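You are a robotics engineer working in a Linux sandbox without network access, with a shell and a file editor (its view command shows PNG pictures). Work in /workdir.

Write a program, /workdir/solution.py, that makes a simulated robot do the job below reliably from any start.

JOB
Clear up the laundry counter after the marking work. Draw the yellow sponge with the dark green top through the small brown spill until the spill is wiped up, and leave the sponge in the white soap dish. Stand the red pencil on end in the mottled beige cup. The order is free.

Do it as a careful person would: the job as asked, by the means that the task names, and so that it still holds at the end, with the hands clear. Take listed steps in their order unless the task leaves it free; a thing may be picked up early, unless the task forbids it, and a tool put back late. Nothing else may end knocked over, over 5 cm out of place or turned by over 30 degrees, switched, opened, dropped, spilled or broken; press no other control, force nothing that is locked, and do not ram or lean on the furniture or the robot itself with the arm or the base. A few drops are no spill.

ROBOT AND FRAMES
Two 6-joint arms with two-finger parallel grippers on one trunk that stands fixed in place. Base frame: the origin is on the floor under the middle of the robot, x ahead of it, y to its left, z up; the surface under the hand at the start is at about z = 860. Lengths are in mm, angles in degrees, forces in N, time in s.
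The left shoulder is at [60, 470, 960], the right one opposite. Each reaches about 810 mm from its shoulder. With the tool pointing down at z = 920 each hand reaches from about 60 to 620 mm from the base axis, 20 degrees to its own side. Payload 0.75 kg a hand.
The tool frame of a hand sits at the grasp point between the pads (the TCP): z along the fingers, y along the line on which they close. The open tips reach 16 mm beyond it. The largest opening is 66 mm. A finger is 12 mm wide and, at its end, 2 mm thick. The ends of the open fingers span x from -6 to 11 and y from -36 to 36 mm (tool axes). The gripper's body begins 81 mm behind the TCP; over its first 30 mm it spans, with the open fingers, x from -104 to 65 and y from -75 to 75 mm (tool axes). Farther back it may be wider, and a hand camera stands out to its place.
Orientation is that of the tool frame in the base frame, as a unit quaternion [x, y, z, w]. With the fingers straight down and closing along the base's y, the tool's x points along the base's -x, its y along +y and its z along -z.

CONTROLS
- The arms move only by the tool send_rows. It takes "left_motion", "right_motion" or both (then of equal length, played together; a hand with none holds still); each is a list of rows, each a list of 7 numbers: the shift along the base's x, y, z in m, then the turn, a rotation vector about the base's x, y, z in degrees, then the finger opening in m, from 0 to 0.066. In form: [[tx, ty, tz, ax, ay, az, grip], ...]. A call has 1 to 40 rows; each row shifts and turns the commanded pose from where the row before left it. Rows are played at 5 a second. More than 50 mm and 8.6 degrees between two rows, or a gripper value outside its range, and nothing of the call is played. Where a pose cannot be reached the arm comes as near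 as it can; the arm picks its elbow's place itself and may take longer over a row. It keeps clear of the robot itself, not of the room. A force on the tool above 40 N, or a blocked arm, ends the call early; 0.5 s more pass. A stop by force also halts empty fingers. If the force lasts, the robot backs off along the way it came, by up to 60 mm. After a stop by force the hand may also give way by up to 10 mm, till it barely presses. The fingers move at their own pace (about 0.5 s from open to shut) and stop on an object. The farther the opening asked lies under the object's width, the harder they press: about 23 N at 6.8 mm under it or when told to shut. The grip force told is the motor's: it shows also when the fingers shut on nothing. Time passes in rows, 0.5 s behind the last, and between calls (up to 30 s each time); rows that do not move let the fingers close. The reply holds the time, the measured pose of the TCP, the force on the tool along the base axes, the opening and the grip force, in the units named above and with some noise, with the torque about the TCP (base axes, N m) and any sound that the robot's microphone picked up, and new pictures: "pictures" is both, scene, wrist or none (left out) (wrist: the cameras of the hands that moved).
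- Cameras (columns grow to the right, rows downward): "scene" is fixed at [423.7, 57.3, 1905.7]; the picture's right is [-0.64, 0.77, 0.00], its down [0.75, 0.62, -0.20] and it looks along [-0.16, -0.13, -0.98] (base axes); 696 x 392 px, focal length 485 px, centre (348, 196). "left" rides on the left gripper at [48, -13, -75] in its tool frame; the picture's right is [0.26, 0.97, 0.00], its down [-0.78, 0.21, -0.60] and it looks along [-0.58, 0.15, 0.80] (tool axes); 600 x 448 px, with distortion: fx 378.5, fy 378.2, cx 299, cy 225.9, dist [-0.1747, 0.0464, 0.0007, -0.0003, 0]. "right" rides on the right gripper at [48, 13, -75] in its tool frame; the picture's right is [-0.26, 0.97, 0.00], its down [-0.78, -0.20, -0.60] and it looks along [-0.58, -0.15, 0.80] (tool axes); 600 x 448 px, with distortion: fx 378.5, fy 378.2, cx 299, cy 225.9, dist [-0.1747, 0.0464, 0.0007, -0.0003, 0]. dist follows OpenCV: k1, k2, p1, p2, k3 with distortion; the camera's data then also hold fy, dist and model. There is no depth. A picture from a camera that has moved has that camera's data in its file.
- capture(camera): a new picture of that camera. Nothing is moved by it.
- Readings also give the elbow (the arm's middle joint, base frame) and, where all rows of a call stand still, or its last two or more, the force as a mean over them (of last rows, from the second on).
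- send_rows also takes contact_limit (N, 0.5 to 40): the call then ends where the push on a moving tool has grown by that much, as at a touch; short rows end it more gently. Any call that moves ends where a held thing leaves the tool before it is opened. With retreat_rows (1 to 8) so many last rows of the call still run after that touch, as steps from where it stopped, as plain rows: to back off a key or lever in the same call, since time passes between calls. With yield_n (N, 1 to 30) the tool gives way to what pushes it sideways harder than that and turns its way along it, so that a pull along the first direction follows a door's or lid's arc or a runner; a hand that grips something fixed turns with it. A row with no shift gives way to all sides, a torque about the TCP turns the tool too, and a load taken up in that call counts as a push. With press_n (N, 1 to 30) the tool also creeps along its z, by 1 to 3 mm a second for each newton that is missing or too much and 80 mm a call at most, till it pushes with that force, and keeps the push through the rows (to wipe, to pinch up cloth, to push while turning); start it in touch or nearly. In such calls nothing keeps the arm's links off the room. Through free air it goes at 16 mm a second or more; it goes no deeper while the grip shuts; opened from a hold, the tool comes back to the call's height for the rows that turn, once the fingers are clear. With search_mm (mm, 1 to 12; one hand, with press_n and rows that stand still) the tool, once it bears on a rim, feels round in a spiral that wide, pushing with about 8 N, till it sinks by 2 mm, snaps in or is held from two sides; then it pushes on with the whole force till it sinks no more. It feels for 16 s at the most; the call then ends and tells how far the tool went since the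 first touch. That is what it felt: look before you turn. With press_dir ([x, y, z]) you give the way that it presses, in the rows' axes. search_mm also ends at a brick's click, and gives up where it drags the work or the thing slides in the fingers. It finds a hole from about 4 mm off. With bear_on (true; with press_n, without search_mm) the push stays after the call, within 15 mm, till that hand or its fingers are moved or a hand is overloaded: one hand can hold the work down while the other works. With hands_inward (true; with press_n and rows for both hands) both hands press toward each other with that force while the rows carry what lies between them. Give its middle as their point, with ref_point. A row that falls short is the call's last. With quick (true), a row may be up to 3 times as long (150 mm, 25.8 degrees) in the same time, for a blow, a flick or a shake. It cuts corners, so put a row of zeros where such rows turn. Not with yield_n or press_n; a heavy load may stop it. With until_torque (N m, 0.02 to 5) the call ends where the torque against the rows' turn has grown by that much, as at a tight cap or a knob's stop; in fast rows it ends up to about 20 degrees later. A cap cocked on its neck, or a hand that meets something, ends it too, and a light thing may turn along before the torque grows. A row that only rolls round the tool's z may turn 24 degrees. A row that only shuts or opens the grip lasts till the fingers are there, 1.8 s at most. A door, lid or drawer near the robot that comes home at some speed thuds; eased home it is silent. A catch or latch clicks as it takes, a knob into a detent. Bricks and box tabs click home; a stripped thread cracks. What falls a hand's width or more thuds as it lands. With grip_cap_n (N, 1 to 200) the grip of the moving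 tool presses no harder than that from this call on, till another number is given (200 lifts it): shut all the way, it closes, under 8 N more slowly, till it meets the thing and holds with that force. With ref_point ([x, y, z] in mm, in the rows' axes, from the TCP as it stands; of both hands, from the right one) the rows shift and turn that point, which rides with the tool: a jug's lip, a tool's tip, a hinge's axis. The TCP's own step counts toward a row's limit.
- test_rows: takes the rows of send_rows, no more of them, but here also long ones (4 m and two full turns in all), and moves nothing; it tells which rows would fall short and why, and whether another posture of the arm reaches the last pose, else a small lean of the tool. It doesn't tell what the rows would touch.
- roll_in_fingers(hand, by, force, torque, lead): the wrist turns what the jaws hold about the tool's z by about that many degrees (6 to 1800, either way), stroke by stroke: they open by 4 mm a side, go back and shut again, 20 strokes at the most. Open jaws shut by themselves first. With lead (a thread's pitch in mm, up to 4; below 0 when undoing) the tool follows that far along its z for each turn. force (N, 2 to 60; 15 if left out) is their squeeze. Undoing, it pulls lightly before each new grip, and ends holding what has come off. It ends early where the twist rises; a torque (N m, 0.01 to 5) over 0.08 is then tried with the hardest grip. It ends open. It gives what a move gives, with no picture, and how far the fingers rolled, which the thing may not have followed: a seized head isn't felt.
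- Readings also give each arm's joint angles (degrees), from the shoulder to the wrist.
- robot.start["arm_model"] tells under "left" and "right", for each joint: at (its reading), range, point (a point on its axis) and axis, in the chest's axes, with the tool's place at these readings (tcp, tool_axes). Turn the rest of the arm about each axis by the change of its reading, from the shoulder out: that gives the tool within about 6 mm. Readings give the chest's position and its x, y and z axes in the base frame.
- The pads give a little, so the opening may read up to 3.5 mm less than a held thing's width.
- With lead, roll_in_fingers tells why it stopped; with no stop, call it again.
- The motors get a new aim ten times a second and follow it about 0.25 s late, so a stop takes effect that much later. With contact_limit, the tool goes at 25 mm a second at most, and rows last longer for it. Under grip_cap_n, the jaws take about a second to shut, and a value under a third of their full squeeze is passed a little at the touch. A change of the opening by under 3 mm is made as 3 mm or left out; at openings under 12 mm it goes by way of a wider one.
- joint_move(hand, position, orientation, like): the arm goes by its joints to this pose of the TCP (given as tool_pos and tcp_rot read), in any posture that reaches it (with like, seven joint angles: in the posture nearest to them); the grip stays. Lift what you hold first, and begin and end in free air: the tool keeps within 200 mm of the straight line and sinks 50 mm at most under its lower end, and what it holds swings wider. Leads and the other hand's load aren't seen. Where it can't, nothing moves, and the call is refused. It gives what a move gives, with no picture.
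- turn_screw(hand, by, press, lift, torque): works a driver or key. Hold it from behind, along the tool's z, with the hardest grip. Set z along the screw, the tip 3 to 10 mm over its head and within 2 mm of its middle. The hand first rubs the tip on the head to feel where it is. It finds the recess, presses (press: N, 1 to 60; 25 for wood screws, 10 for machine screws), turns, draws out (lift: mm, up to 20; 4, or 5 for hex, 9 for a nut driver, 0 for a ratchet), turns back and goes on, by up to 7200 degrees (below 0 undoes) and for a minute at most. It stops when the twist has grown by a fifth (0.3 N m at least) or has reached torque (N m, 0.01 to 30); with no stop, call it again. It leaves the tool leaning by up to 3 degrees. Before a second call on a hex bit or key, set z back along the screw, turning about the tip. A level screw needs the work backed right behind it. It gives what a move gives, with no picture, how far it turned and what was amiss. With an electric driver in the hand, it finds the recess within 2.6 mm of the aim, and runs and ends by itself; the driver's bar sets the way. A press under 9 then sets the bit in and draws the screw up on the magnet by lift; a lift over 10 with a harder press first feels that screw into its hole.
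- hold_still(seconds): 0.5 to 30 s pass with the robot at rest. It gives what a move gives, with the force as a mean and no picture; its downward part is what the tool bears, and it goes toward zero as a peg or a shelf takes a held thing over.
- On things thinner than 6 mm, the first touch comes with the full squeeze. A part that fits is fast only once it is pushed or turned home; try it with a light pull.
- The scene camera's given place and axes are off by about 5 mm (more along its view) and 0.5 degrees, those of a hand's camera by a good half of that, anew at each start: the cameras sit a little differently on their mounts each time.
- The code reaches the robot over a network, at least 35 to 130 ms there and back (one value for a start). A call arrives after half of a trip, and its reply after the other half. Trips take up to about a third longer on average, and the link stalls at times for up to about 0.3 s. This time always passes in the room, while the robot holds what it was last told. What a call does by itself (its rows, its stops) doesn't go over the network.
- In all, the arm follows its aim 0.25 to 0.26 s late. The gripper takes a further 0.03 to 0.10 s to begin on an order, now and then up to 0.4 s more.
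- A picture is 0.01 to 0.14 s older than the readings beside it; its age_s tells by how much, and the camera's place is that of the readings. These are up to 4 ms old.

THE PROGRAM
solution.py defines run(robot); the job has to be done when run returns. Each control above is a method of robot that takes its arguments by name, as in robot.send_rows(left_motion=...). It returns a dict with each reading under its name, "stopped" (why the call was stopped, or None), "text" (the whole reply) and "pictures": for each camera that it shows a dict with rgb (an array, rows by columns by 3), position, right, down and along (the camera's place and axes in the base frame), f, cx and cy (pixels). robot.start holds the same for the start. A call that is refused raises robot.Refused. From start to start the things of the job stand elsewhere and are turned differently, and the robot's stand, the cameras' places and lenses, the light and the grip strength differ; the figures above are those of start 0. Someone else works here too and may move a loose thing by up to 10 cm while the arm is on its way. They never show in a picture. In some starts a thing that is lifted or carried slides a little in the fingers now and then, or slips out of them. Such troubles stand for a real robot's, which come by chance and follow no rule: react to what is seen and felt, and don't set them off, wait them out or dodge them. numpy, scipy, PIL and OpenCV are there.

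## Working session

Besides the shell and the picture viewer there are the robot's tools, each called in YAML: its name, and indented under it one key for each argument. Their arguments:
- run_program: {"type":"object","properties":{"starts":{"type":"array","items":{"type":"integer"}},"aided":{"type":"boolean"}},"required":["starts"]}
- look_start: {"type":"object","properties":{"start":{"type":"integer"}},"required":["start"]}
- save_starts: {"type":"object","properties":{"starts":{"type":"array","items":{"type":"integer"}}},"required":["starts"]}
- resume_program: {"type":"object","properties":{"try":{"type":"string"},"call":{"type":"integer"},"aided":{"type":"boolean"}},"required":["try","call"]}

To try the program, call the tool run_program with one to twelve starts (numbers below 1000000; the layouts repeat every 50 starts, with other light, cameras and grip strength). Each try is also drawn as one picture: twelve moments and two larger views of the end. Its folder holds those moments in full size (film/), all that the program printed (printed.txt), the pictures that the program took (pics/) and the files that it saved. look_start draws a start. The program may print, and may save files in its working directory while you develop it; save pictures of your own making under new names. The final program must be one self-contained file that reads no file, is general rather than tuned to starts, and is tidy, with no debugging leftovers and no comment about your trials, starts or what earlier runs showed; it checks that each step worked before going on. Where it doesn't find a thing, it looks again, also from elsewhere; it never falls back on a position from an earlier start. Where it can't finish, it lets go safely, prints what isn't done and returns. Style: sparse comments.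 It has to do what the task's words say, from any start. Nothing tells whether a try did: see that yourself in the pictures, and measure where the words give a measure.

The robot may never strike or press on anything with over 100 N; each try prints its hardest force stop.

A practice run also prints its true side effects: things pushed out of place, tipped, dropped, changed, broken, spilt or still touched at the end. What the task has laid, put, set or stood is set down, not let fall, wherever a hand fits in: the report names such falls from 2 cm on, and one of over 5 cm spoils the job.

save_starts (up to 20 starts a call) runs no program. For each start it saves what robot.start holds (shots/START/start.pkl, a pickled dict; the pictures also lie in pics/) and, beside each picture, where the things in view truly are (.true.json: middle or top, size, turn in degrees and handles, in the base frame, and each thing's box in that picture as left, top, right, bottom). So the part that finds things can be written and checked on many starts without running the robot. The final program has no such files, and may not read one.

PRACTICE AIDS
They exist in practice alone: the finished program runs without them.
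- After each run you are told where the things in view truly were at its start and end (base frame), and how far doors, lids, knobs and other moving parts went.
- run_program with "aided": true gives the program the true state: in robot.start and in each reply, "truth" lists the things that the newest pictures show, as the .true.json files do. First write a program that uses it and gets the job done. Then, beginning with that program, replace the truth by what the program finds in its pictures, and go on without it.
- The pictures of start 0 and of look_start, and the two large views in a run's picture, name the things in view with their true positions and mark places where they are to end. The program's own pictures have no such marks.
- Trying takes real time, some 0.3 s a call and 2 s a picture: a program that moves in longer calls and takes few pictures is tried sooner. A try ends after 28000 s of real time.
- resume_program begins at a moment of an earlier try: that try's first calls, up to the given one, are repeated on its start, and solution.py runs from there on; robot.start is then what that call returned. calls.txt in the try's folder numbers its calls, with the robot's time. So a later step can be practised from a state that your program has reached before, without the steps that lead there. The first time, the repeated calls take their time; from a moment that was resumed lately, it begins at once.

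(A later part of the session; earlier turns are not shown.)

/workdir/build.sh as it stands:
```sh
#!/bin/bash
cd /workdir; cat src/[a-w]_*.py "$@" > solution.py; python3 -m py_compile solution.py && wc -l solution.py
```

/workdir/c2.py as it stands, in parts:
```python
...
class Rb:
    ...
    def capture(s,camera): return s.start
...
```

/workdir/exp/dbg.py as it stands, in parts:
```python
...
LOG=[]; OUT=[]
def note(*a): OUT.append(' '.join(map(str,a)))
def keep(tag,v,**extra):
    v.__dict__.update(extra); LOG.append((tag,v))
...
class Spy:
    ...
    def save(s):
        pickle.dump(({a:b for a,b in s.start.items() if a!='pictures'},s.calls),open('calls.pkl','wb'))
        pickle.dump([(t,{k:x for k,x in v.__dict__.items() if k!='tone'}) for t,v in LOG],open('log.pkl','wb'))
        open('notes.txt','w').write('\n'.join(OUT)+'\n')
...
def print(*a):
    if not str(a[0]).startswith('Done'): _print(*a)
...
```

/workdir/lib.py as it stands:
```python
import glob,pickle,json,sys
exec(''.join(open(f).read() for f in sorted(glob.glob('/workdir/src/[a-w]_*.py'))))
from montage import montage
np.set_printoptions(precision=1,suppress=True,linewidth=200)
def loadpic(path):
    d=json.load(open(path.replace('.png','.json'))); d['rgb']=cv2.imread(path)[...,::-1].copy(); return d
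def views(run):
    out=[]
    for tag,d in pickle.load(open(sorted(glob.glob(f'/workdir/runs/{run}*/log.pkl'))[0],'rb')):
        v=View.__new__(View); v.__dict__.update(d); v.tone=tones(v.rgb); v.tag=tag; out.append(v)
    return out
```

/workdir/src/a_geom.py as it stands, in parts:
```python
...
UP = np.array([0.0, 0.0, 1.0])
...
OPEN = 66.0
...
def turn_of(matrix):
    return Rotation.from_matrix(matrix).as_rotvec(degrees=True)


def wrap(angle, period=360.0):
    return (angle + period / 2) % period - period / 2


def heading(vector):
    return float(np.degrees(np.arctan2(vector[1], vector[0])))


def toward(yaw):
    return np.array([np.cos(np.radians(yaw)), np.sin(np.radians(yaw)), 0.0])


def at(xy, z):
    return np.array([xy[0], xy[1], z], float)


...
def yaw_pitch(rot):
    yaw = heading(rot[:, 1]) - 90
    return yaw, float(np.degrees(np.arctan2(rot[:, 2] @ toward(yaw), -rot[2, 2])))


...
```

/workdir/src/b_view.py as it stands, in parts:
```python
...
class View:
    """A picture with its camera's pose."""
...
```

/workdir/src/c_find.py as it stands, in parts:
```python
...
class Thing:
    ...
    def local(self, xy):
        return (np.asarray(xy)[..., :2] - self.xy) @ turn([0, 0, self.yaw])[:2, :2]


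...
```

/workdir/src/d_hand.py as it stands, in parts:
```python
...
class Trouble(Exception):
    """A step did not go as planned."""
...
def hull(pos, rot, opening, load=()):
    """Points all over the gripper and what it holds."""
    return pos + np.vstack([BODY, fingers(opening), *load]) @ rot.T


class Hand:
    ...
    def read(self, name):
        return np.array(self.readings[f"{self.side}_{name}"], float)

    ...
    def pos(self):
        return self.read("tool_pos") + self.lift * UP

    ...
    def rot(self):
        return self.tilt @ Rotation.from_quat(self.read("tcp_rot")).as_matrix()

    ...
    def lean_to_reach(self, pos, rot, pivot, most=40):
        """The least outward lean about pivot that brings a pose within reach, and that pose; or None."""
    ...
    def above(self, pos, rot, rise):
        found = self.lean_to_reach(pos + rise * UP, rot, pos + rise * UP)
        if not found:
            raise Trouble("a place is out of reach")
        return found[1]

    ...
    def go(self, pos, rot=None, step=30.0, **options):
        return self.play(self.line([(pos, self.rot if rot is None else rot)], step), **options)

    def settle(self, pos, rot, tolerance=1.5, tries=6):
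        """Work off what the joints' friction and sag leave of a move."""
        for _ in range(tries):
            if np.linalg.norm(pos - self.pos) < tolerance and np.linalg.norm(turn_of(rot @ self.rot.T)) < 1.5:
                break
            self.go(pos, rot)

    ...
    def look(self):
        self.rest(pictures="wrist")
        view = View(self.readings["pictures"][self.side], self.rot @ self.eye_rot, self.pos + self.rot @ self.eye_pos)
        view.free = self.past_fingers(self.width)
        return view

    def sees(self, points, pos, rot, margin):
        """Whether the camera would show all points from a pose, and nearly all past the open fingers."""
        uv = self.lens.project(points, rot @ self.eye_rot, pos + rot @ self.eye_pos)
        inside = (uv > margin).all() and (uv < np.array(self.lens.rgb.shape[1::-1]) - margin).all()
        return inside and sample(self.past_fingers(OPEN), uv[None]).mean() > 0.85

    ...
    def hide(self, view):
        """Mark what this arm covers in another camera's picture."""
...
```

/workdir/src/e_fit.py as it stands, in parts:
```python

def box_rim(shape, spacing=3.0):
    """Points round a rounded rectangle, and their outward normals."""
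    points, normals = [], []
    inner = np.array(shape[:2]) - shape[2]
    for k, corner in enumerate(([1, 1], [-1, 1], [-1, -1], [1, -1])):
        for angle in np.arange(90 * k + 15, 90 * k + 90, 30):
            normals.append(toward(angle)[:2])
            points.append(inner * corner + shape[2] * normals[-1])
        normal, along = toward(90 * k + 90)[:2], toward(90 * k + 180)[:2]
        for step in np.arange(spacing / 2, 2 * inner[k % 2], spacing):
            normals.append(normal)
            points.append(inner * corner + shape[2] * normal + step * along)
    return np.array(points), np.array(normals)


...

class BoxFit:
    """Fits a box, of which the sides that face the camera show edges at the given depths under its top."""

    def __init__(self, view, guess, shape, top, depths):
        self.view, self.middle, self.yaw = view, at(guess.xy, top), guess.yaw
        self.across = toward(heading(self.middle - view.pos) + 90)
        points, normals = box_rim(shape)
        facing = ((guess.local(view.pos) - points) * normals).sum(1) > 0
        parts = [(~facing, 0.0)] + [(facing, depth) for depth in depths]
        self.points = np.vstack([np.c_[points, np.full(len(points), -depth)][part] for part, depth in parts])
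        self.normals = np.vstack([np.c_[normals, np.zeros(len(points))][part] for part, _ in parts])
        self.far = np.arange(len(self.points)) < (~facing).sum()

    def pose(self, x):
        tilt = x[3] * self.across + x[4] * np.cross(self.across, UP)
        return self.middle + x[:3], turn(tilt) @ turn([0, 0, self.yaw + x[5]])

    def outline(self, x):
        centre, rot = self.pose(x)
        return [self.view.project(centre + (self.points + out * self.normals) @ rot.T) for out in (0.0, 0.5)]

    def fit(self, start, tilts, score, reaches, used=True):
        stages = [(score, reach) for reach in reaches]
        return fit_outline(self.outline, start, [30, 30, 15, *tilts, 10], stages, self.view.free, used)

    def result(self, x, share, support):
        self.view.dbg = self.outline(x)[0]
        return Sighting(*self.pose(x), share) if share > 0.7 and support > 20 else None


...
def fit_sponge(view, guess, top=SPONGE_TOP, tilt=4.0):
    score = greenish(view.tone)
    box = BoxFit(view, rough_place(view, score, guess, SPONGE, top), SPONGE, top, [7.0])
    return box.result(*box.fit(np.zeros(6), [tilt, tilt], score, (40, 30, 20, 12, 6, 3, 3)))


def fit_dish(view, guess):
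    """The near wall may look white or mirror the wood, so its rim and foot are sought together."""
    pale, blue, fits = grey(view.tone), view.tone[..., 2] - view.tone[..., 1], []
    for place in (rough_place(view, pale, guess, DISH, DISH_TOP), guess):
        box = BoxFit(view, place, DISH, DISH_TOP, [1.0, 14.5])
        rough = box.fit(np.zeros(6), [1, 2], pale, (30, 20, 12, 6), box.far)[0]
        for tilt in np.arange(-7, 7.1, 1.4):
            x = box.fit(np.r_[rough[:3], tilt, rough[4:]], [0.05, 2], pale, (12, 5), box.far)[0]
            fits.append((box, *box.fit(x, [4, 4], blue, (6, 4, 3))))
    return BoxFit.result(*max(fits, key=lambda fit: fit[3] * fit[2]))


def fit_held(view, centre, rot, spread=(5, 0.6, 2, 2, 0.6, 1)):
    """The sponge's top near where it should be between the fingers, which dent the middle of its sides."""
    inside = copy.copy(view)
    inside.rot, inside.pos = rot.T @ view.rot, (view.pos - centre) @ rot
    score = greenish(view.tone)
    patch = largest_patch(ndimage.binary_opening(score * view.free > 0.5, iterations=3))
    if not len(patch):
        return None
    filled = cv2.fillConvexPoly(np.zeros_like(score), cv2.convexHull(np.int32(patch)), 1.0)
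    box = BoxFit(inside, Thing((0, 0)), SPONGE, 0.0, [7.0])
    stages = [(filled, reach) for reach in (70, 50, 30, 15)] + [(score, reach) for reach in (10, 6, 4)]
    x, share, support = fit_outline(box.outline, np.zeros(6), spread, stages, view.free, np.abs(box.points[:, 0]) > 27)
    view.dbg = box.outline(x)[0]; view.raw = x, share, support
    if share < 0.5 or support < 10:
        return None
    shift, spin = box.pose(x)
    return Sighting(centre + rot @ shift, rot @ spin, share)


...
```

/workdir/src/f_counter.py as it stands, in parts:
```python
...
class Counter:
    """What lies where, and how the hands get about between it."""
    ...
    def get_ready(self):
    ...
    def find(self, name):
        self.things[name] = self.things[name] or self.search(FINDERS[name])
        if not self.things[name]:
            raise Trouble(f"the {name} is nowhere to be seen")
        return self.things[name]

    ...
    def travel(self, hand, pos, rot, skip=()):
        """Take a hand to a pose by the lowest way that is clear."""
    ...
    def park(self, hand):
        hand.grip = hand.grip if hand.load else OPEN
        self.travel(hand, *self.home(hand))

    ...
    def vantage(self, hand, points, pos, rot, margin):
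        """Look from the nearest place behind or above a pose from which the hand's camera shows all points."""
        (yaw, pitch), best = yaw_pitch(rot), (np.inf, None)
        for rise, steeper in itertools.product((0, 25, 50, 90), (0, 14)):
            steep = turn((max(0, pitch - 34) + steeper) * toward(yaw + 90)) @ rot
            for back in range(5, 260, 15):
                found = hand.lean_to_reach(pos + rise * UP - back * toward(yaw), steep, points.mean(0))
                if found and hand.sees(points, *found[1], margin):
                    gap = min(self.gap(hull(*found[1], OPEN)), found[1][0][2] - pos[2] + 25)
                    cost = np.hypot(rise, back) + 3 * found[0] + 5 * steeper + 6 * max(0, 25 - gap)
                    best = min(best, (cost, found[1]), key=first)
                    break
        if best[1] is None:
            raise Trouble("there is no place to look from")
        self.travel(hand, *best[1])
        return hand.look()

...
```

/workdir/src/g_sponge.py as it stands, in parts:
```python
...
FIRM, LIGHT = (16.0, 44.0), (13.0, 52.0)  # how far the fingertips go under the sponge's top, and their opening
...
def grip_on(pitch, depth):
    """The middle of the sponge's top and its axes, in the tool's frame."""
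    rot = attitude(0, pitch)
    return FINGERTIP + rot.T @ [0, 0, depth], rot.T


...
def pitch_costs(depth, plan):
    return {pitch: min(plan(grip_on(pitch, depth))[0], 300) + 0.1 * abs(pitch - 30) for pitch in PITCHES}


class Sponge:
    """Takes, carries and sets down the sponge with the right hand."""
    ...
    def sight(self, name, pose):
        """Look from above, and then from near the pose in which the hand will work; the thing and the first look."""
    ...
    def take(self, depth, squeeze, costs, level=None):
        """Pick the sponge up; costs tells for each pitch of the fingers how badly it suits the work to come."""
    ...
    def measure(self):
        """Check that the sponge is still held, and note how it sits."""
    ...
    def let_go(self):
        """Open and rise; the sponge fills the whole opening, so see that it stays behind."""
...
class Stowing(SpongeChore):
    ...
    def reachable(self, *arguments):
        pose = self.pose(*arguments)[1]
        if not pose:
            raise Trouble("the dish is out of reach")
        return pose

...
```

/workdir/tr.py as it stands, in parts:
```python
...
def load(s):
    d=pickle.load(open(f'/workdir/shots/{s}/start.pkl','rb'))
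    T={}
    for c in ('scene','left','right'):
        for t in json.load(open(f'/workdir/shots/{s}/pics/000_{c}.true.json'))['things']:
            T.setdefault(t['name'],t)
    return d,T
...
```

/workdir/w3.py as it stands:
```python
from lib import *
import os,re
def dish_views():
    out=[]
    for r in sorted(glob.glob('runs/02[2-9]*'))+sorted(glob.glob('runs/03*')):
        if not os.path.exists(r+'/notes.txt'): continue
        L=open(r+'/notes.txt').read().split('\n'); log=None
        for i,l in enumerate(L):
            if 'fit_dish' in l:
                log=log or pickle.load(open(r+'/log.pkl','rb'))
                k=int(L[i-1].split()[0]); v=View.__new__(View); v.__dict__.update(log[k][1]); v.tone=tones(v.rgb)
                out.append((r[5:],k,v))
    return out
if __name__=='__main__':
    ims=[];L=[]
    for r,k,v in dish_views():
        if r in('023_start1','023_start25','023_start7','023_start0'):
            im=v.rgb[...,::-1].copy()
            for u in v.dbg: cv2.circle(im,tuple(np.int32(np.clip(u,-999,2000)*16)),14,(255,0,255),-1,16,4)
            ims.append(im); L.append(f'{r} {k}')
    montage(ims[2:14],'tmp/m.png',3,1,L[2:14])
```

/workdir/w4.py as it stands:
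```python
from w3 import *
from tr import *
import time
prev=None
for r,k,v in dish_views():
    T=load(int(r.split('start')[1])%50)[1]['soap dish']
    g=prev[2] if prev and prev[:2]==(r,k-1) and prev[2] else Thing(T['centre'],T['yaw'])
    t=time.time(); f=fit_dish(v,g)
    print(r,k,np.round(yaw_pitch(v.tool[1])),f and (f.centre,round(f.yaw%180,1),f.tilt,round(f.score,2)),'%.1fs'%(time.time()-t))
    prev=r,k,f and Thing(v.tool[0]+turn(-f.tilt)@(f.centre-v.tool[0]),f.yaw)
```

```bash
cd /workdir && ls runs/024_start1 && cat tr.py p1.py && python3 - <<'E'
import json
d=json.load(open('shots/1/pics/000_scene.true.json')) if __import__('os').path.exists('shots/1/pics/000_scene.true.json') else None
print(json.dumps(d)[:2500])
E
cat runs/024_start1/notes.txt | sed -n 1,140p | cut -c1-220
```

```text
calls.pkl
calls.txt
film
film.png
log.pkl
notes.txt
pics
printed.txt
solution.py
import json,pickle,numpy as np,os
def load(s):
    d=pickle.load(open(f'/workdir/shots/{s}/start.pkl','rb'))
    T={}
    for c in ('scene','left','right'):
        for t in json.load(open(f'/workdir/shots/{s}/pics/000_{c}.true.json'))['things']:
            T.setdefault(t['name'],t)
    return d,T
STARTS=sorted(int(s) for s in os.listdir('/workdir/shots'))
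if __name__=='__main__':
  for s in STARTS:
    d,T=load(s)
    o=f"{s:2d} "
    sp=T.get('sponge')
    if sp:
        c=np.array(sp['corners']); e=c[1]-c[0]; e2=c[2]-c[1]
        o+=f"sp {sp['centre']} {np.linalg.norm(e):.0f}x{np.linalg.norm(e2):.0f} y{np.degrees(np.arctan2(e[1],e[0]))%180:.0f} t{sp['top_z']} | "
    for n in ('soap dish','eye pencil','brush cup'):
        t=T.get(n)
        o+= f"{n[:4]} {[int(x) for x in t['centre']]} {[int(x) for x in t['size']]} y{t['yaw']:.0f} | " if t else 'none | '
    u=T.get('ultrasonic cleaner')
    if u: o+=f"us {u['centre']} {u['yaw']}"
    print(o)
  for s in STARTS:
    d,T=load(s); p=d['pictures']['scene']
    print(s,d['left_tool_pos'],d['right_tool_pos'],d['chest position'],p['position'],p['along'],p['f'],p['rgb'].shape, d['pictures']['left']['f'], d['arm_model']['left']['point'][1], set(T)-{'sponge','soap dish','eye pencil','brush cup','ultrasonic cleaner','ultrasonic cleaner lid','ultrasonic cleaner start button'})
from lib import *
from tr import *
import time
class R:
    def __init__(s,d): s.start=d
def w(h,p): return np.linalg.norm(p[0]-200*p[1][:,2]-h.shoulder)
def one(s):
    d,T=load(s); C=Counter(R(d)); v=View(d['pictures']['scene']); C.left.hide(v); C.right.hide(v)
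    C.view=v; v.free[:]=1
    N={'sponge':'sponge','dish':'soap dish','pencil':'eye pencil','cup':'brush cup'}
    C.things={n:f(v,region()) or Thing(T[N[n]]['centre'],T[N[n]]['yaw']) for n,f in FINDERS.items()}
    C.front=280 if T['sponge']['centre'][0]<340 or True else 330
    S=Sponge(C); W=Wiping(S); W.done(); C.glimpsed=0; t=time.time()
    costs=pitch_costs(FIRM[0],lambda held:W.strokes(C.spill,held))
    e=S.best_entry(C.things['sponge'],FIRM[0],costs); p=round(yaw_pitch(e[-1][1])[1])
    o=f"{s:2d} wipe p{p} "
    for a in(-7,7):
        c,ends=W.strokes(C.spill,grip_on(p,FIRM[0]),a)
        o+=f"c{c:.0f} "+(' '.join(f"{yaw_pitch(q[1])[1]:.0f}/{w(C.right,q):.0f}" for q in ends) if ends else 'NONE')+' '
    St=Stowing(S); costs=pitch_costs(LIGHT[0],lambda held:St.pose(C.things['dish'],held))
    e=S.best_entry(C.things['sponge'],LIGHT[0],costs); p=round(yaw_pitch(e[-1][1])[1])
    c,q=St.pose(C.things['dish'],grip_on(p,LIGHT[0]))
    o+=f"| dish p{p} c{c:.0f} {yaw_pitch(q[1])[1]:.0f} r{np.degrees(np.arcsin(q[1][2,1])):.0f}/{w(C.right,q):.0f} "
    P=Standing(C); g=P.grasp(C.things['pencil']); o+=f"| pen {yaw_pitch(g[1])[1]:.0f} roll{np.degrees(np.arcsin(g[1][2,1])):.0f} {w(C.left,g):.0f} "
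    P.held=-toward(yaw_pitch(g[1])[0])@g[1]; rim=at(C.things['cup'].xy,CUP_TOP); y,sl=P.approach(rim)
    pose=P.upright(rim,y,sl,[HOVER])[0]
    C.left.readings['left_tool_pos']=pose[0]; C.left.readings['left_tcp_rot']=Rotation.from_matrix(pose[1]).as_quat()
    try: po=P.posts(C.things['cup']); o+=f"sl{sl} posts "+' '.join(f"{np.linalg.norm(q[0]-rim):.0f}/{yaw_pitch(q[1])[1]:.0f}" for q in po)
    except Trouble as e: o+=str(e)
    return o+f' t{time.time()-t:.1f}'
if __name__=='__main__':
    import multiprocessing as mp
    with mp.Pool(2) as P:
        for o in P.imap(one,STARTS): print(o)
{"time_s": 0.0, "things": [{"name": "sponge", "centre": [396.0, -84.0, 876.0], "corners": [[363.0, -42.0, 863.0], [344.0, -99.0, 863.0], [429.0, -126.0, 863.0], [448.0, -69.0, 863.0]], "top_z": 892.0, "box": [290, 133, 345, 174]}, {"name": "soap dish", "centre": [549.0, -108.0, 868.0], "size": [110.0, 80.0, 16.0], "yaw": 129.0, "tilt": 0, "foot_top_z": [860.0, 876.0], "box": [200, 132, 267, 194]}, {"name": "eye pencil", "centre": [455.0, 183.0, 864.0], "size": [9.0, 130.0, 9.0], "yaw": -178.0, "tilt": 0, "foot_top_z": [860.0, 869.0], "box": [310, 271, 333, 344]}, {"name": "brush cup", "centre": [536.0, 174.0, 905.0], "size": [72.0, 70.0, 90.0], "yaw": 120.0, "tilt": 0, "foot_top_z": [860.0, 950.0], "box": [246, 294, 296, 341]}, {"name": "ultrasonic cleaner start button", "centre": [571.0, 320.0, 909.0], "handles": [[571.0, 320.0, 912.0]], "moves": "slides", "axis": [0.0, 0.0, -1.0], "now": -0.0, "shut_open": [0.0, 4.0]}]}
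0 call 1 attempt/g/get_ready left [ 259.   131.1 1136.3] [-0. -0.] 65.9 0.0
1 call 3 attempt/g/get_ready left [ 284.5  302.3 1138.3] [ 0. -0.] 65.9 0.0
2 call 5 attempt/g/get_ready left [ 228.   469.8 1132.4] [-0.  1.] 65.9 0.1
3 call 6 attempt/g/get_ready right [ 270.2 -107.1 1136.3] [ 0. -0.] 65.9 0.1
4 call 8 attempt/g/get_ready right [ 289.3 -291.4 1137.3] [-0.  0.] 65.9 0.0
5 call 10 attempt/g/get_ready right [ 228.7 -471.7 1131.2] [-0.  1.] 65.9 0.0
6 call 11 scene
7 call 12 scene
>> Wiping done call 12
   done -> False
>> Wiping run call 12
>> Sponge take call 12
8 call 14 sight/glance/vantage right [328.2 -48.4 968.5] [-18.  12.] 65.9 0.0
     fit_sponge {'yaw': np.float64(165.63), 'score': np.float64(1.0), 'centre': array([409.7, -94.1, 893.8]), 'tilt': array([-3.5, -0.1, -0. ])}
9 call 16 sight/glance/vantage right [346.9 -71.4 956.6] [-14.  34.] 65.9 0.0
     fit_sponge {'yaw': np.float64(164.4), 'score': np.float64(1.0), 'centre': array([411.5, -91.1, 895.8]), 'tilt': array([-1.1, -0.8, -0. ])}
10 call 25 g/take/measure right [402.7 -95.8 926.7] [-16.  48.] 45.8 5.7
     fit_held None
11 call 29 g/run/measure right [526.5  17.4 926. ] [32. 48.] 45.8 5.5
     fit_held None
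12 call 35 g/run/measure right [575.8   9.5 927.9] [62. 48.] 45.8 6.1
     fit_held None
>> Sponge put_back call 35
>> Sponge let_go call 37
13 call 40 put_back/g/let_go right [402.6 -98.2 947.7] [-16.  48.] 65.9 0.0
     held shift [-2.4 -2.1  2.3] [ 0.5 -0.2 -0.8] 1.0
14 call 42 scene
>> Wiping done call 42
   done -> False
>> Wiping run call 42
>> Sponge take call 42
15 call 44 sight/glance/vantage right [324.4 -62.1 968. ] [-17.  12.] 65.9 0.1
     fit_sponge {'yaw': np.float64(164.55), 'score': np.float64(1.0), 'centre': array([403.3, -99.2, 888. ]), 'tilt': array([ 0.7,  1. , -0. ])}
16 call 46 sight/glance/vantage right [341.6 -83.2 955.5] [-15.  34.] 65.9 0.0
     fit_sponge {'yaw': np.float64(163.69), 'score': np.float64(1.0), 'centre': array([ 406.5, -101.7,  895.6]), 'tilt': array([-0.6, -0.9, -0. ])}
17 call 55 g/take/measure right [ 396.  -111.1  923.3] [-17.  48.] 45.0 5.6
     fit_held None
18 call 59 g/run/measure right [514.8  12.3 919.1] [31. 48.] 45.0 6.1
     fit_held None
19 call 63 g/run/measure right [528.7  20.3 919.7] [30. 48.] 45.0 6.2
     fit_held None
>> Sponge put_back call 63
>> Sponge let_go call 65
20 call 68 put_back/g/let_go right [ 398.  -112.5  940.1] [-17.  48.] 65.9 0.1
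     held shift [-2.9 -2.2  1.9] [ 0.3 -0.2 -0.9] 0.97
21 call 70 scene
>> Wiping done call 70
   done -> True
22 call 71 scene
>> Stowing done call 71
   done -> False
>> Stowing run call 71
23 call 73 sight/glance/vantage right [ 558.5 -162.9  960.1] [-234.   13.] 65.9 0.0
     fit_dish {'yaw': np.float64(133.7), 'score': np.float64(0.81), 'centre': array([ 541.4, -108.6,  866.5]), 'tilt': array([ 5.6, -2.8, -0.1])}
24 call 75 sight/glance/vantage right [ 567.6 -157.7  932.4] [-222.   16.] 65.9 0.1
     fit_dish {'yaw': np.float64(134.18), 'score': np.float64(0.96), 'centre': array([ 537.9, -113.5,  879.2]), 'tilt': array([-3.7,  3.2, -0. ])}
>> Sponge take call 75
25 call 77 sight/glance/vantage right [319.5 -72.4 980.5] [-17.  11.] 65.9 0.2
     fit_sponge {'yaw': np.float64(165.06), 'score': np.float64(1.0), 'centre': array([ 398.8, -116.6,  897.2]), 'tilt': array([-1.1,  0.4,  0. ])}
26 call 79 sight/glance/vantage right [ 351.9 -104.5  955.4] [-15.  24.] 65.9 0.0
     fit_sponge {'yaw': np.float64(164.58), 'score': np.float64(1.0), 'centre': array([ 397.4, -116.1,  894.4]), 'tilt': array([-0.7, -0.1, -0. ])}
27 call 89 g/take/measure right [ 395.4 -125.1  924.6] [-15.  24.] 52.8 2.7
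     held shift [-4.3  0.2 -1. ] [-0.1 -0.6 -0.6] 0.95
28 call 91 g/run/measure right [ 528.9 -112.3  940.7] [-225.   22.] 52.8 3.5
     held shift [ 0.4  0.1 -0.2] [-0.3 -0.1  0.8] 0.95
>> Sponge let_go call 97
29 call 100 run/g/let_go right [ 531.4 -113.6  963.2] [-226.   22.] 65.9 0.6
     fit_held None
   !! 102 [] stopped in row 3 (right hand): the held thing left the tool; the commanded pose is now the measured one
30 call 105 run/g/let_go right [ 530.1 -112.9  962.4] [-226.   22.] 65.9 0.0
     fit_held None
31 call 110 run/g/let_go right [ 529.8 -112.4  959.3] [-226.   22.] 65.9 0.7
     fit_held None
32 call 115 run/g/let_go right [ 531.1 -113.1  962.4] [-226.   23.] 65.9 0.1
     held shift [ 2.1 12.8 -5.2] [  9.5   0.6 -23.5] 0.76
>> Stowing seat call 115
33 call 117 run/g/seat right [ 559.1 -163.9  973.9] [-232.   10.] 65.9 0.0
     fit_sponge {'yaw': np.float64(134.05), 'score': np.float64(0.93), 'centre': array([ 529.4, -120.6,  905.3]), 'tilt': array([-15.5,  12.5,  -0.4])}
>> Stowing nudge call 117
34 call 124 run/g/seat right [ 559.2 -162.4  972.2] [-233.   12.] 65.9 0.1
     fit_sponge {'yaw': np.float64(132.65), 'score': np.float64(0.93), 'centre': array([ 532. , -118.3,  905.7]), 'tilt': array([-15.1,  12.8,  -0.4])}
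>> Stowing nudge call 124
35 call 131 run/g/seat right [ 559.5 -163.   970.8] [-234.   12.] 65.9 0.0
     fit_sponge {'yaw': np.float64(132.78), 'score': np.float64(0.92), 'centre': array([ 532. , -118.3,  905.5]), 'tilt': array([-15.2,  13. ,  -0.4])}
>> Stowing nudge call 131
36 call 138 run/g/seat right [ 559.2 -162.5  968.3] [-233.   12.] 65.9 0.0
     fit_sponge {'yaw': np.float64(132.64), 'score': np.float64(0.94), 'centre': array([ 532.5, -117.3,  905.5]), 'tilt': array([-14.9,  12.7,  -0.4])}
>> Stowing nudge call 138
37 call 145 run/g/seat right [ 559.4 -162.2  970.6] [-233.   12.] 65.9 0.0
     fit_sponge {'yaw': np.float64(132.75), 'score': np.float64(0.94), 'centre': array([ 533.1, -117. ,  905.2]), 'tilt': array([-14.3,  12.5,  -0.3])}
>> Stowing nudge call 145
38 call 152 run/g/seat right [ 558.7 -162.3  971.2] [-233.   11.] 65.9 0.1
     fit_sponge {'yaw': np.float64(132.76), 'score': np.float64(0.94), 'centre': array([ 532.9, -116.9,  905. ]), 'tilt': array([-14.5,  12.4,  -0.4])}
>> Stowing nudge call 152
TROUBLE the sponge does not lie in the dish
>> Sponge recover call 157
39 call 162 scene
>> Stowing done call 162
   done -> False
>> Stowing run call 162
>> Sponge take call 162
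TROUBLE the sponge is out of reach
>> Sponge recover call 162
40 call 165 scene
>> Stowing done call 165
   done -> False
>> Stowing run call 165
>> Sponge take call 165
TROUBLE the sponge is out of reach
>> Sponge recover call 165
41 call 168 scene
>> Stowing done call 168
   done -> False
>> Stowing run call 168
>> Sponge take call 168
TROUBLE the sponge is out of reach
>> Sponge recover call 168
42 call 171 scene
>> Stowing done call 171
   done -> False
>> Stowing run call 171
>> Sponge take call 171
TROUBLE the sponge is out of reach
>> Sponge recover call 171
43 call 174 scene
>> Stowing done call 174
   done -> False
>> Stowing run call 174
>> Sponge take call 174
TROUBLE the sponge is out of reach
>> Sponge recover call 174
44 call 177 scene
>> Stowing done call 177
   done -> False
>> Sponge recover call 177
45 call 180 scene
46 call 181 scene
>> Standing done call 181
   done -> False
>> Standing run call 181
```

```bash
cd /workdir && cp -r src tmp/src_ctx6 && python3 - <<'E'
import re
p='src/f_counter.py'; s=open(p).read()
old=s[s.index("        (yaw, pitch), best = yaw_pitch(rot), (np.inf, None)\n        for rise, steeper"):s.index("        if best[1] is None:\n            raise Trouble(\"there is no place to look from\")")]
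new='''        yaw, best = yaw_pitch(rot)[0], (np.inf, None)
        for rise in (0, 25, 50, 90):
            for back in range(5, 260, 15):
                found = hand.lean_to_reach(pos + rise * UP - back * toward(yaw), rot, points.mean(0))
                if found and hand.sees(points, *found[1], margin):
                    gap = min(self.gap(hull(*found[1], OPEN)), found[1][0][2] - pos[2] + 25)
                    cost = np.hypot(rise, back) + 3 * found[0] + 6 * max(0, 25 - gap)
                    best = min(best, (cost, found[1]), key=first)
                    break
'''
s=s.replace(old,new); open(p,'w').write(s)
p='src/e_fit.py'; s=open(p).read()
old=s[s.index("class BoxFit:"):s.index("    def pose(self, x):")]
new='''class BoxFit:
    """Fits a box's top; the sides that face the camera by more than a slope show edges at (slope, depth, inset)."""

    def __init__(self, view, guess, shape, top, edges):
        self.view, self.middle, self.yaw = view, at(guess.xy, top), guess.yaw
        self.across = toward(heading(self.middle - view.pos) + 90)
        points, normals = box_rim(shape)
        facing = ((guess.local(view.pos) - points) * normals).sum(1) / abs(view.pos[2] - top)
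        parts = [(facing <= 0, 0.0, 0.0)] + [(facing > slope, depth, inset) for slope, depth, inset in edges]
        self.points = np.vstack([np.c_[points - inset * normals, np.full(len(points), -depth)][part]
                                 for part, depth, inset in parts])
        self.normals = np.vstack([np.c_[normals, np.zeros(len(points))][part] for part, _, _ in parts])
        self.far = np.arange(len(self.points)) < (facing <= 0).sum()

'''
s=s.replace(old,new)
s=s.replace("SPONGE, top, [7.0])","SPONGE, top, SPONGE_EDGES)").replace("SPONGE, 0.0, [7.0])","SPONGE, 0.0, SPONGE_EDGES)").replace("DISH_TOP, [1.0, 14.5])","DISH_TOP, DISH_EDGES)")
s=s.replace("\n\ndef box_rim","\n\nSPONGE_EDGES, DISH_EDGES = [(0, 7.0, 0)], [(0, 1.4, -0.75), (0.2, 15.3, 0.4)]\n\n\ndef box_rim",1)
open(p,'w').write(s)
E
head -8 src/e_fit.py; python3 w4.py 2>&1 | cut -c1-170
```

```text
SPONGE_EDGES, DISH_EDGES = [(0, 7.0, 0)], [(0, 1.4, -0.75), (0.2, 15.3, 0.4)]


def box_rim(shape, spacing=3.0):
    """Points round a rounded rectangle, and their outward normals."""
    points, normals = [], []
022_start0 13 [-66.  13.] (array([ 604.8, -244.6,  877.3]), 112.3, array([2.2, 2.5, 0. ]), 0.87) 1.7s
022_start0 14 [-67.  34.] (array([ 627.6, -190.6,  876.1]), 110.8, array([-1. , -0.8,  0. ]), 0.98) 1.3s
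022_start24 13 [-22.  22.] (array([ 671.1, -137.3,  887.1]), 153.7, array([ 0.6, -0.7,  0. ]), 0.85) 1.7s
022_start24 14 [-24.  61.] (array([ 675. , -125.6,  882.6]), 155.6, array([ 1.1, -1.3,  0. ]), 0.88) 1.7s
022_start7 13 [-12.  14.] (array([ 637.5, -189.4,  885.6]), 170.1, array([ 1.6, -0.6,  0. ]), 0.91) 1.6s
022_start7 14 [-9. 32.] (array([ 634.3, -192.9,  875.2]), 170.2, array([-0.3, -0.2, -0. ]), 0.92) 1.7s
023_start0 13 [-66.  14.] (array([ 605.9, -245.2,  875.7]), 112.0, array([1.5, 2.4, 0. ]), 0.95) 1.6s
023_start0 14 [-67.  34.] (array([ 609.6, -248.4,  876.6]), 110.8, array([-1.3, -0. , -0. ]), 0.85) 1.7s
023_start1 27 [-234.   13.] (array([ 542.5, -108.2,  868. ]), 133.1, array([0.8, 0.8, 0. ]), 0.98) 1.7s
023_start1 28 [-46.  34.] (array([ 555.1, -116.5,  892.1]), 131.3, array([-5.8,  4.3, -0.1]), 0.79) 1.7s
023_start1 30 [-234.   13.] (array([ 535.5, -117.8,  880.1]), 133.6, array([-5.7,  3.3, -0.1]), 0.95) 1.7s
023_start1 31 [-45.  35.] (array([ 558.1, -114.8,  888.8]), 130.9, array([-1. , -0.3, -0. ]), 0.89) 1.7s
023_start16 20 [-24.  18.] (array([569. , -94.8, 864.1]), 156.3, array([-1.4,  2.8,  0. ]), 0.85) 1.6s
023_start16 21 [-23.  50.] (array([ 574.2, -100.8,  866.9]), 155.4, array([-1.9,  0.4, -0. ]), 0.97) 1.7s
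023_start25 13 [89. 19.] (array([ 593.6, -113.3,  872.1]), 92.9, array([-0.6,  0.5, -0. ]), 0.99) 1.7s
023_start25 14 [-268.   51.] (array([ 599.4, -112. ,  883.3]), 92.9, array([ 0.5, -0.1, -0. ]), 1.0) 1.8s
023_start25 16 [88. 19.] (array([ 593.4, -113.2,  875.8]), 93.0, array([-0.5,  1.3, -0. ]), 0.99) 1.7s
023_start25 17 [-268.   50.] (array([ 599.9, -112.9,  883.9]), 92.6, array([ 0.5, -0.8, -0. ]), 0.99) 1.8s
023_start25 19 [89. 19.] (array([ 593.3, -113.1,  876.1]), 93.0, array([-0.6,  1.2, -0. ]), 0.99) 1.7s
023_start25 20 [-268.   50.] (array([ 600.3, -112. ,  882.3]), 92.8, array([ 1.1, -1.9, -0. ]), 1.0) 1.7s
023_start29 14 [-264.   17.] (array([ 609.4, -154.8,  872.3]), 95.0, array([-0.7,  1.2, -0. ]), 0.99) 1.6s
023_start29 15 [-266.   43.] (array([ 607.2, -151.6,  877.5]), 96.0, array([-0.4,  3.1, -0. ]), 0.91) 1.7s
023_start37 13 [71. 18.] (array([ 628.3, -125.1,  884.9]), 71.0, array([-0.9,  0.1,  0. ]), 0.97) 1.7s
023_start37 14 [71. 44.] (array([ 619.7, -117.6,  869.9]), 72.7, array([0.8, 0.7, 0. ]), 0.97) 1.8s
023_start4 13 [-241.   15.] (array([ 582.1, -129.1,  878.6]), 117.2, array([ 0. , -0.8,  0. ]), 0.98) 1.7s
023_start4 14 [-244.   37.] (array([ 579.4, -131. ,  876. ]), 117.0, array([-1.6,  1.9, -0. ]), 0.95) 1.8s
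023_start7 13 [-12.  15.] (array([ 637.4, -189.8,  885.9]), 170.1, array([ 1.4, -0.6,  0. ]), 0.9) 1.7s
023_start7 14 [-9. 32.] (array([ 634. , -193.1,  875.3]), 170.1, array([-0.2, -0.1, -0. ]), 0.93) 1.8s
024_start1 23 [-234.   13.] (array([ 542.4, -109.9,  870.9]), 133.2, array([-0.2,  0.9,  0. ]), 0.94) 1.9s
024_start1 24 [-222.   16.] (array([ 537.8, -112.4,  878.4]), 134.4, array([-4.6,  3.6, -0. ]), 0.98) 1.9s
024_start10 40 [-259.   14.] (array([ 578. , -245. ,  879.7]), 102.3, array([-0.7, -0.8,  0. ]), 1.0) 1.7s
024_start10 41 [-258.   11.] (array([ 574.9, -246.1,  875.1]), 102.0, array([-1.1,  0.3, -0. ]), 1.0) 1.8s
024_start10 52 [-258.   14.] (array([ 576.1, -243.8,  876. ]), 102.3, array([-0. ,  0.3,  0. ]), 1.0) 1.7s
024_start10 53 [-258.   11.] (array([ 574.5, -246. ,  875.6]), 102.0, array([-0.9,  0.3, -0. ]), 1.0) 1.7s
024_start10 60 [-258.   14.] (array([ 575.5, -244.1,  876. ]), 102.3, array([-0.1,  0.5,  0. ]), 1.0) 1.7s
024_start10 61 [-258.   11.] (array([ 574.7, -246. ,  875.7]), 102.0, array([-0.9,  0.2, -0. ]), 1.0) 1.6s
024_start10 68 [-258.   14.] (array([ 575.9, -244.1,  875.9]), 102.2, array([-0.1,  0.4, -0. ]), 1.0) 1.6s
024_start10 69 [-258.   11.] (array([ 574.5, -246. ,  875.3]), 102.0, array([-1. ,  0.3, -0. ]), 1.0) 1.6s
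024_start10 76 [-258.   14.] (array([ 575.4, -244. ,  875.5]), 102.3, array([-0. ,  0.6,  0. ]), 1.0) 1.6s
024_start10 77 [-257.   11.] (array([ 574.6, -246.3,  875.9]), 101.9, array([-0.9,  0.3, -0. ]), 1.0) 1.7s
024_start10 84 [-258.   14.] (array([ 575.5, -244. ,  875.8]), 102.2, array([-0.1,  0.5,  0. ]), 1.0) 1.6s
024_start10 85 [-258.   10.] (array([ 574.7, -246.2,  875.6]), 102.0, array([-0.9,  0.2, -0. ]), 1.0) 1.6s
024_start11 16 [-24.  11.] (array([ 579.8, -195.3,  898.6]), 155.8, array([ 2.9, 11.7,  0.2]), 0.87) 1.6s
024_start11 17 [-20.  32.] (array([ 592.2, -212.8,  875.9]), 159.1, array([-1.2,  0.1, -0. ]), 0.86) 1.7s
024_start13 16 [-36.  12.] (array([ 482.5, -237.4,  878.3]), 142.2, array([ 1.4,  1.5, -0. ]), 0.86) 1.6s
024_start13 17 [-37.  32.] (array([ 484.9, -241.1,  876.1]), 141.7, array([-0.4, -0.6,  0. ]), 0.85) 1.7s
024_start14 16 [-12.  12.] (array([464.4, -99.2, 876. ]), 169.2, array([ 0.7,  1.2, -0. ]), 0.95) 1.7s
024_start14 17 [-10.  32.] (array([ 465.7, -102.5,  873.3]), 168.8, array([-0.5, -0.5, -0. ]), 0.97) 1.7s
024_start15 16 [84.  2.] (array([ 606.5, -243.6,  874.3]), 87.3, array([-0.9,  1.2, -0. ]), 1.0) 1.7s
024_start15 17 [87. 12.] (array([ 606.4, -243.5,  879.1]), 87.2, array([-0.5,  1.5, -0. ]), 0.99) 1.7s
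024_start25 16 [89. 19.] (array([ 594.6, -113.4,  874.4]), 93.0, array([-0.8, -0.5,  0. ]), 0.99) 1.7s
024_start25 17 [-266.   24.] (array([ 592.3, -114.6,  879.6]), 93.0, array([-1.2,  2.9, -0. ]), 0.99) 1.7s
024_start25 30 [89. 19.] None 1.8s
024_start25 35 [89. 19.] None 1.9s
024_start25 40 [89. 19.] None 1.9s
024_start25 45 [89. 19.] None 1.9s
024_start25 50 [89. 19.] None 1.9s
024_start35 16 [12. 11.] (array([ 588.4, -149.3,  882.8]), 11.7, array([-2.,  4.,  0.]), 0.96) 1.7s
024_start35 17 [12. 32.] (array([ 591.2, -145.8,  874.9]), 13.0, array([ 1.6, -3.6,  0. ]), 0.95) 1.8s
024_start35 19 [12. 11.] (array([ 580.9, -152.3,  874.2]), 12.6, array([-1.7,  3.8,  0. ]), 0.91) 1.7s
024_start35 20 [12. 33.] (array([ 591. , -145.8,  874. ]), 12.9, array([ 1.7, -3.4,  0. ]), 0.98) 1.7s
024_start35 22 [12. 11.] (array([ 580.9, -152.3,  874.5]), 12.3, array([-1.5,  4.1,  0. ]), 0.95) 1.7s
024_start35 23 [12. 33.] (array([ 585.3, -147.9,  877.4]), 12.9, array([-0.1, -0.2, -0. ]), 0.99) 1.7s
024_start6 16 [-48.  14.] (array([ 546.8, -166.9,  877.7]), 133.4, array([ 1.3,  0.6, -0. ]), 0.77) 1.6s
024_start6 17 [-46.  32.] (array([ 546.9, -170.5,  874.8]), 132.8, array([-0.9, -0.1, -0. ]), 0.85) 1.7s
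024_start8 16 [12. 11.] (array([ 608.6, -254.6,  883.5]), 11.6, array([ 0.2, -0.8,  0. ]), 0.8) 1.7s
024_start8 17 [12. 33.] (array([ 604.8, -247.9,  877.2]), 13.1, array([ 2.2, -0.8,  0. ]), 0.78) 1.8s
```

```bash
cd /workdir && nproc && timeout 550 python3 p1.py 2>&1 | cut -c1-200
```

```text
2
 0 wipe p32 c0 32/478 32/479 c0 32/492 32/492 | dish p32 c15 33 r12/570 | pen 0 roll0 571 sl6 posts 224/22 224/22 t0.6
 1 wipe p48 c33 48/535 48/560 c11 48/574 48/534 | dish p32 c19 34 r16/570 | pen -15 roll0 440 sl0 posts 218/38 218/38 t0.5
 2 wipe p48 c0 48/528 48/528 c0 48/542 48/542 | dish p32 c1 32 r0/555 | pen 0 roll0 472 sl6 posts 338/38 318/38 t0.6
 3 wipe p40 c1 40/526 40/525 c3 40/562 40/522 | dish p32 c1 32 r0/487 | pen 9 roll-2 569 sl12 posts 220/30 220/30 t0.6
 4 wipe p40 c0 40/524 40/524 c0 40/537 40/538 | dish p32 c23 35 r-20/573 | pen 0 roll0 537 sl6 posts 221/30 221/30 t0.5
 5 wipe p48 c0 48/533 48/533 c0 48/546 48/547 | dish p32 c1 32 r0/484 | pen 0 roll0 507 sl6 posts 217/38 217/38 t0.5
 6 wipe p48 c3 48/517 48/553 c19 48/540 48/540 | dish p32 c2 32 r0/567 | pen -15 roll0 563 sl0 posts 277/38 257/38 t0.6
 7 wipe p48 c4 48/566 48/566 c29 56/572 48/563 | dish p32 c1 32 r0/570 | pen 0 roll0 443 sl6 posts 217/38 217/38 t0.4
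 8 wipe p48 c3 48/554 48/469 c20 48/556 48/487 | dish p32 c0 32 r0/487 | pen 0 roll-1 571 sl6 posts 223/22 223/22 t0.5
 9 wipe p48 c0 48/528 48/528 c0 48/542 48/542 | dish p32 c1 32 r0/536 | pen 0 roll0 522 sl6 posts 221/30 224/22 t0.5
10 wipe p32 c11 32/535 32/565 c12 32/562 32/560 | dish p32 c2 32 r0/564 | pen 4 roll1 563 sl6 posts 221/30 221/30 t0.5
11 wipe p40 c0 40/549 40/549 c3 40/563 40/563 | dish p32 c1 32 r0/534 | pen -15 roll-12 392 sl0 posts 218/38 221/30 t0.5
12 wipe p32 c2 32/496 32/535 c2 32/509 32/548 | dish p32 c1 32 r0/468 | pen 0 roll0 561 sl6 posts 220/30 220/30 t0.6
13 wipe p32 c5 32/535 32/574 c3 32/561 32/562 | dish p32 c2 32 r0/461 | pen 0 roll0 567 sl6 posts 217/38 217/38 t0.5
14 wipe p32 c10 32/565 32/526 c7 32/573 32/539 | dish p32 c2 32 r0/503 | pen 0 roll0 429 sl6 posts 221/30 221/30 t0.5
15 wipe p40 c2 40/543 40/502 c12 40/555 40/515 | dish p32 c2 32 r0/555 | pen 0 roll0 553 sl6 posts 221/30 221/30 t0.6
16 wipe p48 c6 48/564 48/564 c27 52/564 52/566 | dish p48 c6 50 r3/568 | pen 0 roll0 555 sl6 posts 357/38 337/38 t0.5
17 wipe p32 c0 32/539 32/540 c0 32/553 32/553 | dish p32 c1 32 r0/456 | pen 0 roll0 485 sl6 posts 218/38 218/38 t0.5
18 wipe p32 c2 32/534 32/494 c2 32/546 32/508 | dish p32 c1 32 r0/418 | pen 0 roll0 492 sl6 posts 224/22 224/22 t0.6
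19 wipe p32 c0 32/543 32/543 c1 32/556 32/557 | dish p32 c0 32 r0/461 | pen 0 roll0 551 sl6 posts 218/38 221/30 t0.6
20 wipe p32 c0 32/519 32/519 c0 32/532 32/533 | dish p32 c1 32 r0/557 | pen 0 roll0 469 sl6 posts 218/38 218/38 t0.6
21 wipe p32 c0 32/543 32/543 c1 32/556 32/557 | dish p32 c1 32 r0/377 | pen 0 roll0 498 sl6 posts 237/38 217/38 t0.5
22 wipe p48 c4 48/518 48/555 c6 48/532 48/568 | dish p48 c2 48 r0/569 | pen 0 roll0 452 sl6 posts 218/38 218/38 t0.5
23 wipe p48 c0 48/534 48/535 c0 48/548 48/549 | dish p32 c2 32 r0/531 | pen 0 roll0 440 sl6 posts 218/38 218/38 t0.5
24 wipe p48 c0 48/530 48/531 c0 48/544 48/544 | dish p48 c18 58 r13/573 | pen 0 roll0 503 sl6 posts 218/38 218/38 t0.5
25 wipe p48 c4 48/523 48/561 c1 48/549 48/548 | dish p48 c6 50 r-3/568 | pen 0 roll0 537 sl6 posts 218/38 218/38 t0.5
26 wipe p40 c0 40/549 40/550 c3 40/563 40/563 | dish p32 c0 32 r0/343 | pen 0 roll0 485 sl6 posts 237/38 237/38 t0.5
27 wipe p32 c0 32/547 32/548 c2 32/561 32/561 | dish p32 c1 32 r0/494 | pen 0 roll0 488 sl6 posts 218/38 218/38 t0.5
28 wipe p32 c0 32/548 32/548 c3 32/562 32/562 | dish p40 c2 40 r0/570 | pen 7 roll-1 572 sl12 posts 237/38 217/38 t0.5
29 wipe p40 c1 40/517 40/516 c2 40/554 40/513 | dish p40 c10 43 r-7/574 | pen 5 roll-1 571 sl12 posts 217/38 221/30 t0.6
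30 wipe p40 c0 40/546 40/547 c2 40/560 40/560 | dish p32 c2 32 r0/487 | pen 0 roll0 558 sl6 posts 221/30 221/30 t0.5
31 wipe p32 c0 32/517 32/518 c0 32/531 32/531 | dish p32 c2 32 r0/486 | pen 0 roll0 433 sl6 posts 221/30 224/22 t0.5
32 wipe p48 c2 48/549 48/549 c5 48/563 48/563 | dish p32 c1 32 r0/540 | pen 0 roll0 529 sl6 posts 237/38 237/38 t0.5
33 wipe p32 c2 32/533 32/492 c2 32/545 32/506 | dish p32 c0 32 r0/512 | pen 0 roll0 514 sl6 posts 224/22 224/22 t0.6
34 wipe p48 c1 48/534 48/535 c1 48/548 48/549 | dish p32 c0 32 r0/544 | pen 0 roll0 419 sl6 posts 257/38 238/38 t0.5
35 wipe p40 c20 40/512 40/538 c28 40/525 40/550 | dish p32 c1 32 r0/529 | pen 0 roll0 568 sl6 posts 221/30 221/30 t0.5
36 wipe p40 c2 40/560 40/560 c8 40/574 40/574 | dish p32 c2 32 r0/434 | pen 0 roll0 488 sl6 posts 217/38 221/30 t0.5
37 wipe p48 c2 48/561 48/561 c9 48/575 48/574 | dish p40 c1 40 r0/574 | pen 0 roll0 486 sl6 posts 238/38 238/38 t0.5
38 wipe p32 c0 32/550 32/550 c3 32/563 32/564 | dish p32 c2 32 r0/543 | pen 0 roll0 495 sl6 posts 218/38 221/30 t0.5
39 wipe p48 c0 48/528 48/529 c0 48/542 48/543 | dish p32 c1 32 r0/522 | pen 0 roll0 516 sl6 posts 257/38 257/38 t0.5
```

```bash
cd /workdir && cat > exp/e20.py <<'E'

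def tru(C,tag):
    r=C.robot.capture(camera='scene'); v=View(r['pictures']['scene']); C.left.hide(v); C.right.hide(v)
    T={t['name']:t for t in r.get('truth',[])}
    h=C.right
    keep(tag,v,truth=r.get('truth'),tool=(h.pos,h.rot),held=_S[0].held)
    sp,d=T.get('sponge'),T.get('soap dish')
    if not(sp and d): note(len(LOG)-1,tag,'no truth',list(T)); return None
    c=np.array(sp['corners']); D=Thing(d['centre'],d['yaw']); e=max(c[1]-c[0],c[2]-c[1],key=np.linalg.norm)
    off=np.array(sp['centre'][:2])-D.xy
    note(len(LOG)-1,tag,'true off(dish frame)',D.local(sp['centre']),'yaw %.1f'%wrap(heading(e)-D.yaw,180),'z',sp['centre'][2],'corners z',c[:,2],'dish',d['centre'],d['yaw'])
    return off,D
_S=[]
def run(robot):
    robot=Spy(robot)
    try:
        C=Counter(robot); C.get_ready(); S=Sponge(C); _S.append(S); self=Stowing(S); sponge,hand=S,S.hand
        tru(C,'empty')
        costs = pitch_costs(LIGHT[0], lambda held: self.pose(self.counter.find("dish"), held))
        likely = grip_on(min(costs, key=costs.get), LIGHT[0])
        dish, overview = sponge.sight("dish", lambda guess, yaw: self.reachable(guess, likely, yaw))
        self.dish, self.level, yaw = dish, (hand.tilt, hand.lift), yaw_pitch(hand.rot)[0]
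        note('dish',dish.xy,dish.yaw,turn_of(hand.tilt),hand.lift)
        p=self.reachable(dish,likely,yaw); C.travel(hand,*hand.above(*p,15)); hand.settle(*hand.above(*p,15)); v=hand.look(); v.dish=dish.xy,dish.yaw
        sponge.take(*LIGHT, pitch_costs(LIGHT[0], lambda held: self.pose(dish, held, yaw)))
        hand.tilt, hand.lift = self.level
        self.counter.travel(hand, *hand.above(*self.reachable(dish, sponge.held, yaw), 30))
        sponge.measure()
        pose = self.reachable(dish, sponge.held, yaw); note('pose',pose[0],yaw_pitch(pose[1]),'roll',np.degrees(np.arcsin(pose[1][2,1])))
        hand.settle(*hand.above(*pose, 16), tolerance=1.2)
        off,D=tru(C,'hover'); note('   hand miss',hand.pos-hand.above(*pose,16)[0]); print('first error',D.local(D.xy+off))
        pose=(pose[0]-at(off,0)+at(hand.pos-hand.above(*pose,16)[0],0),pose[1])
        for a,b in [(0,0),(0,3),(0,6),(0,0),(6,0),(0,0),(-6,0),(0,0),(0,-5),(0,0),(3,-3),(0,0)]:
            q=pose[0]+a*toward(D.yaw)+b*toward(D.yaw+90),pose[1]
            note('--- offset',a,b)
            hand.settle(*hand.above(*q,18),tolerance=1.2); tru(C,'hover')
            hand.go(*q,step=5); hand.settle(*q,tries=2); tru(C,'bottom')
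            v=hand.look(); v.held=sponge.held
            fit_held(v,hand.pos+hand.rot@sponge.held[0],hand.rot@sponge.held[1],(6,3,5,6,6,3))
            hand.go(*hand.above(*q,18),step=8)
        hand.settle(*hand.above(*pose,18),tolerance=1.2); hand.go(*pose,step=5); hand.settle(*pose,tries=2)
        sponge.let_go(); C.park(hand); tru(C,'end')
    finally:
        robot.save(); print('calls',len(robot.calls))
E
./build.sh exp/dbg.py exp/e20.py
```

```text
1776 solution.py
```

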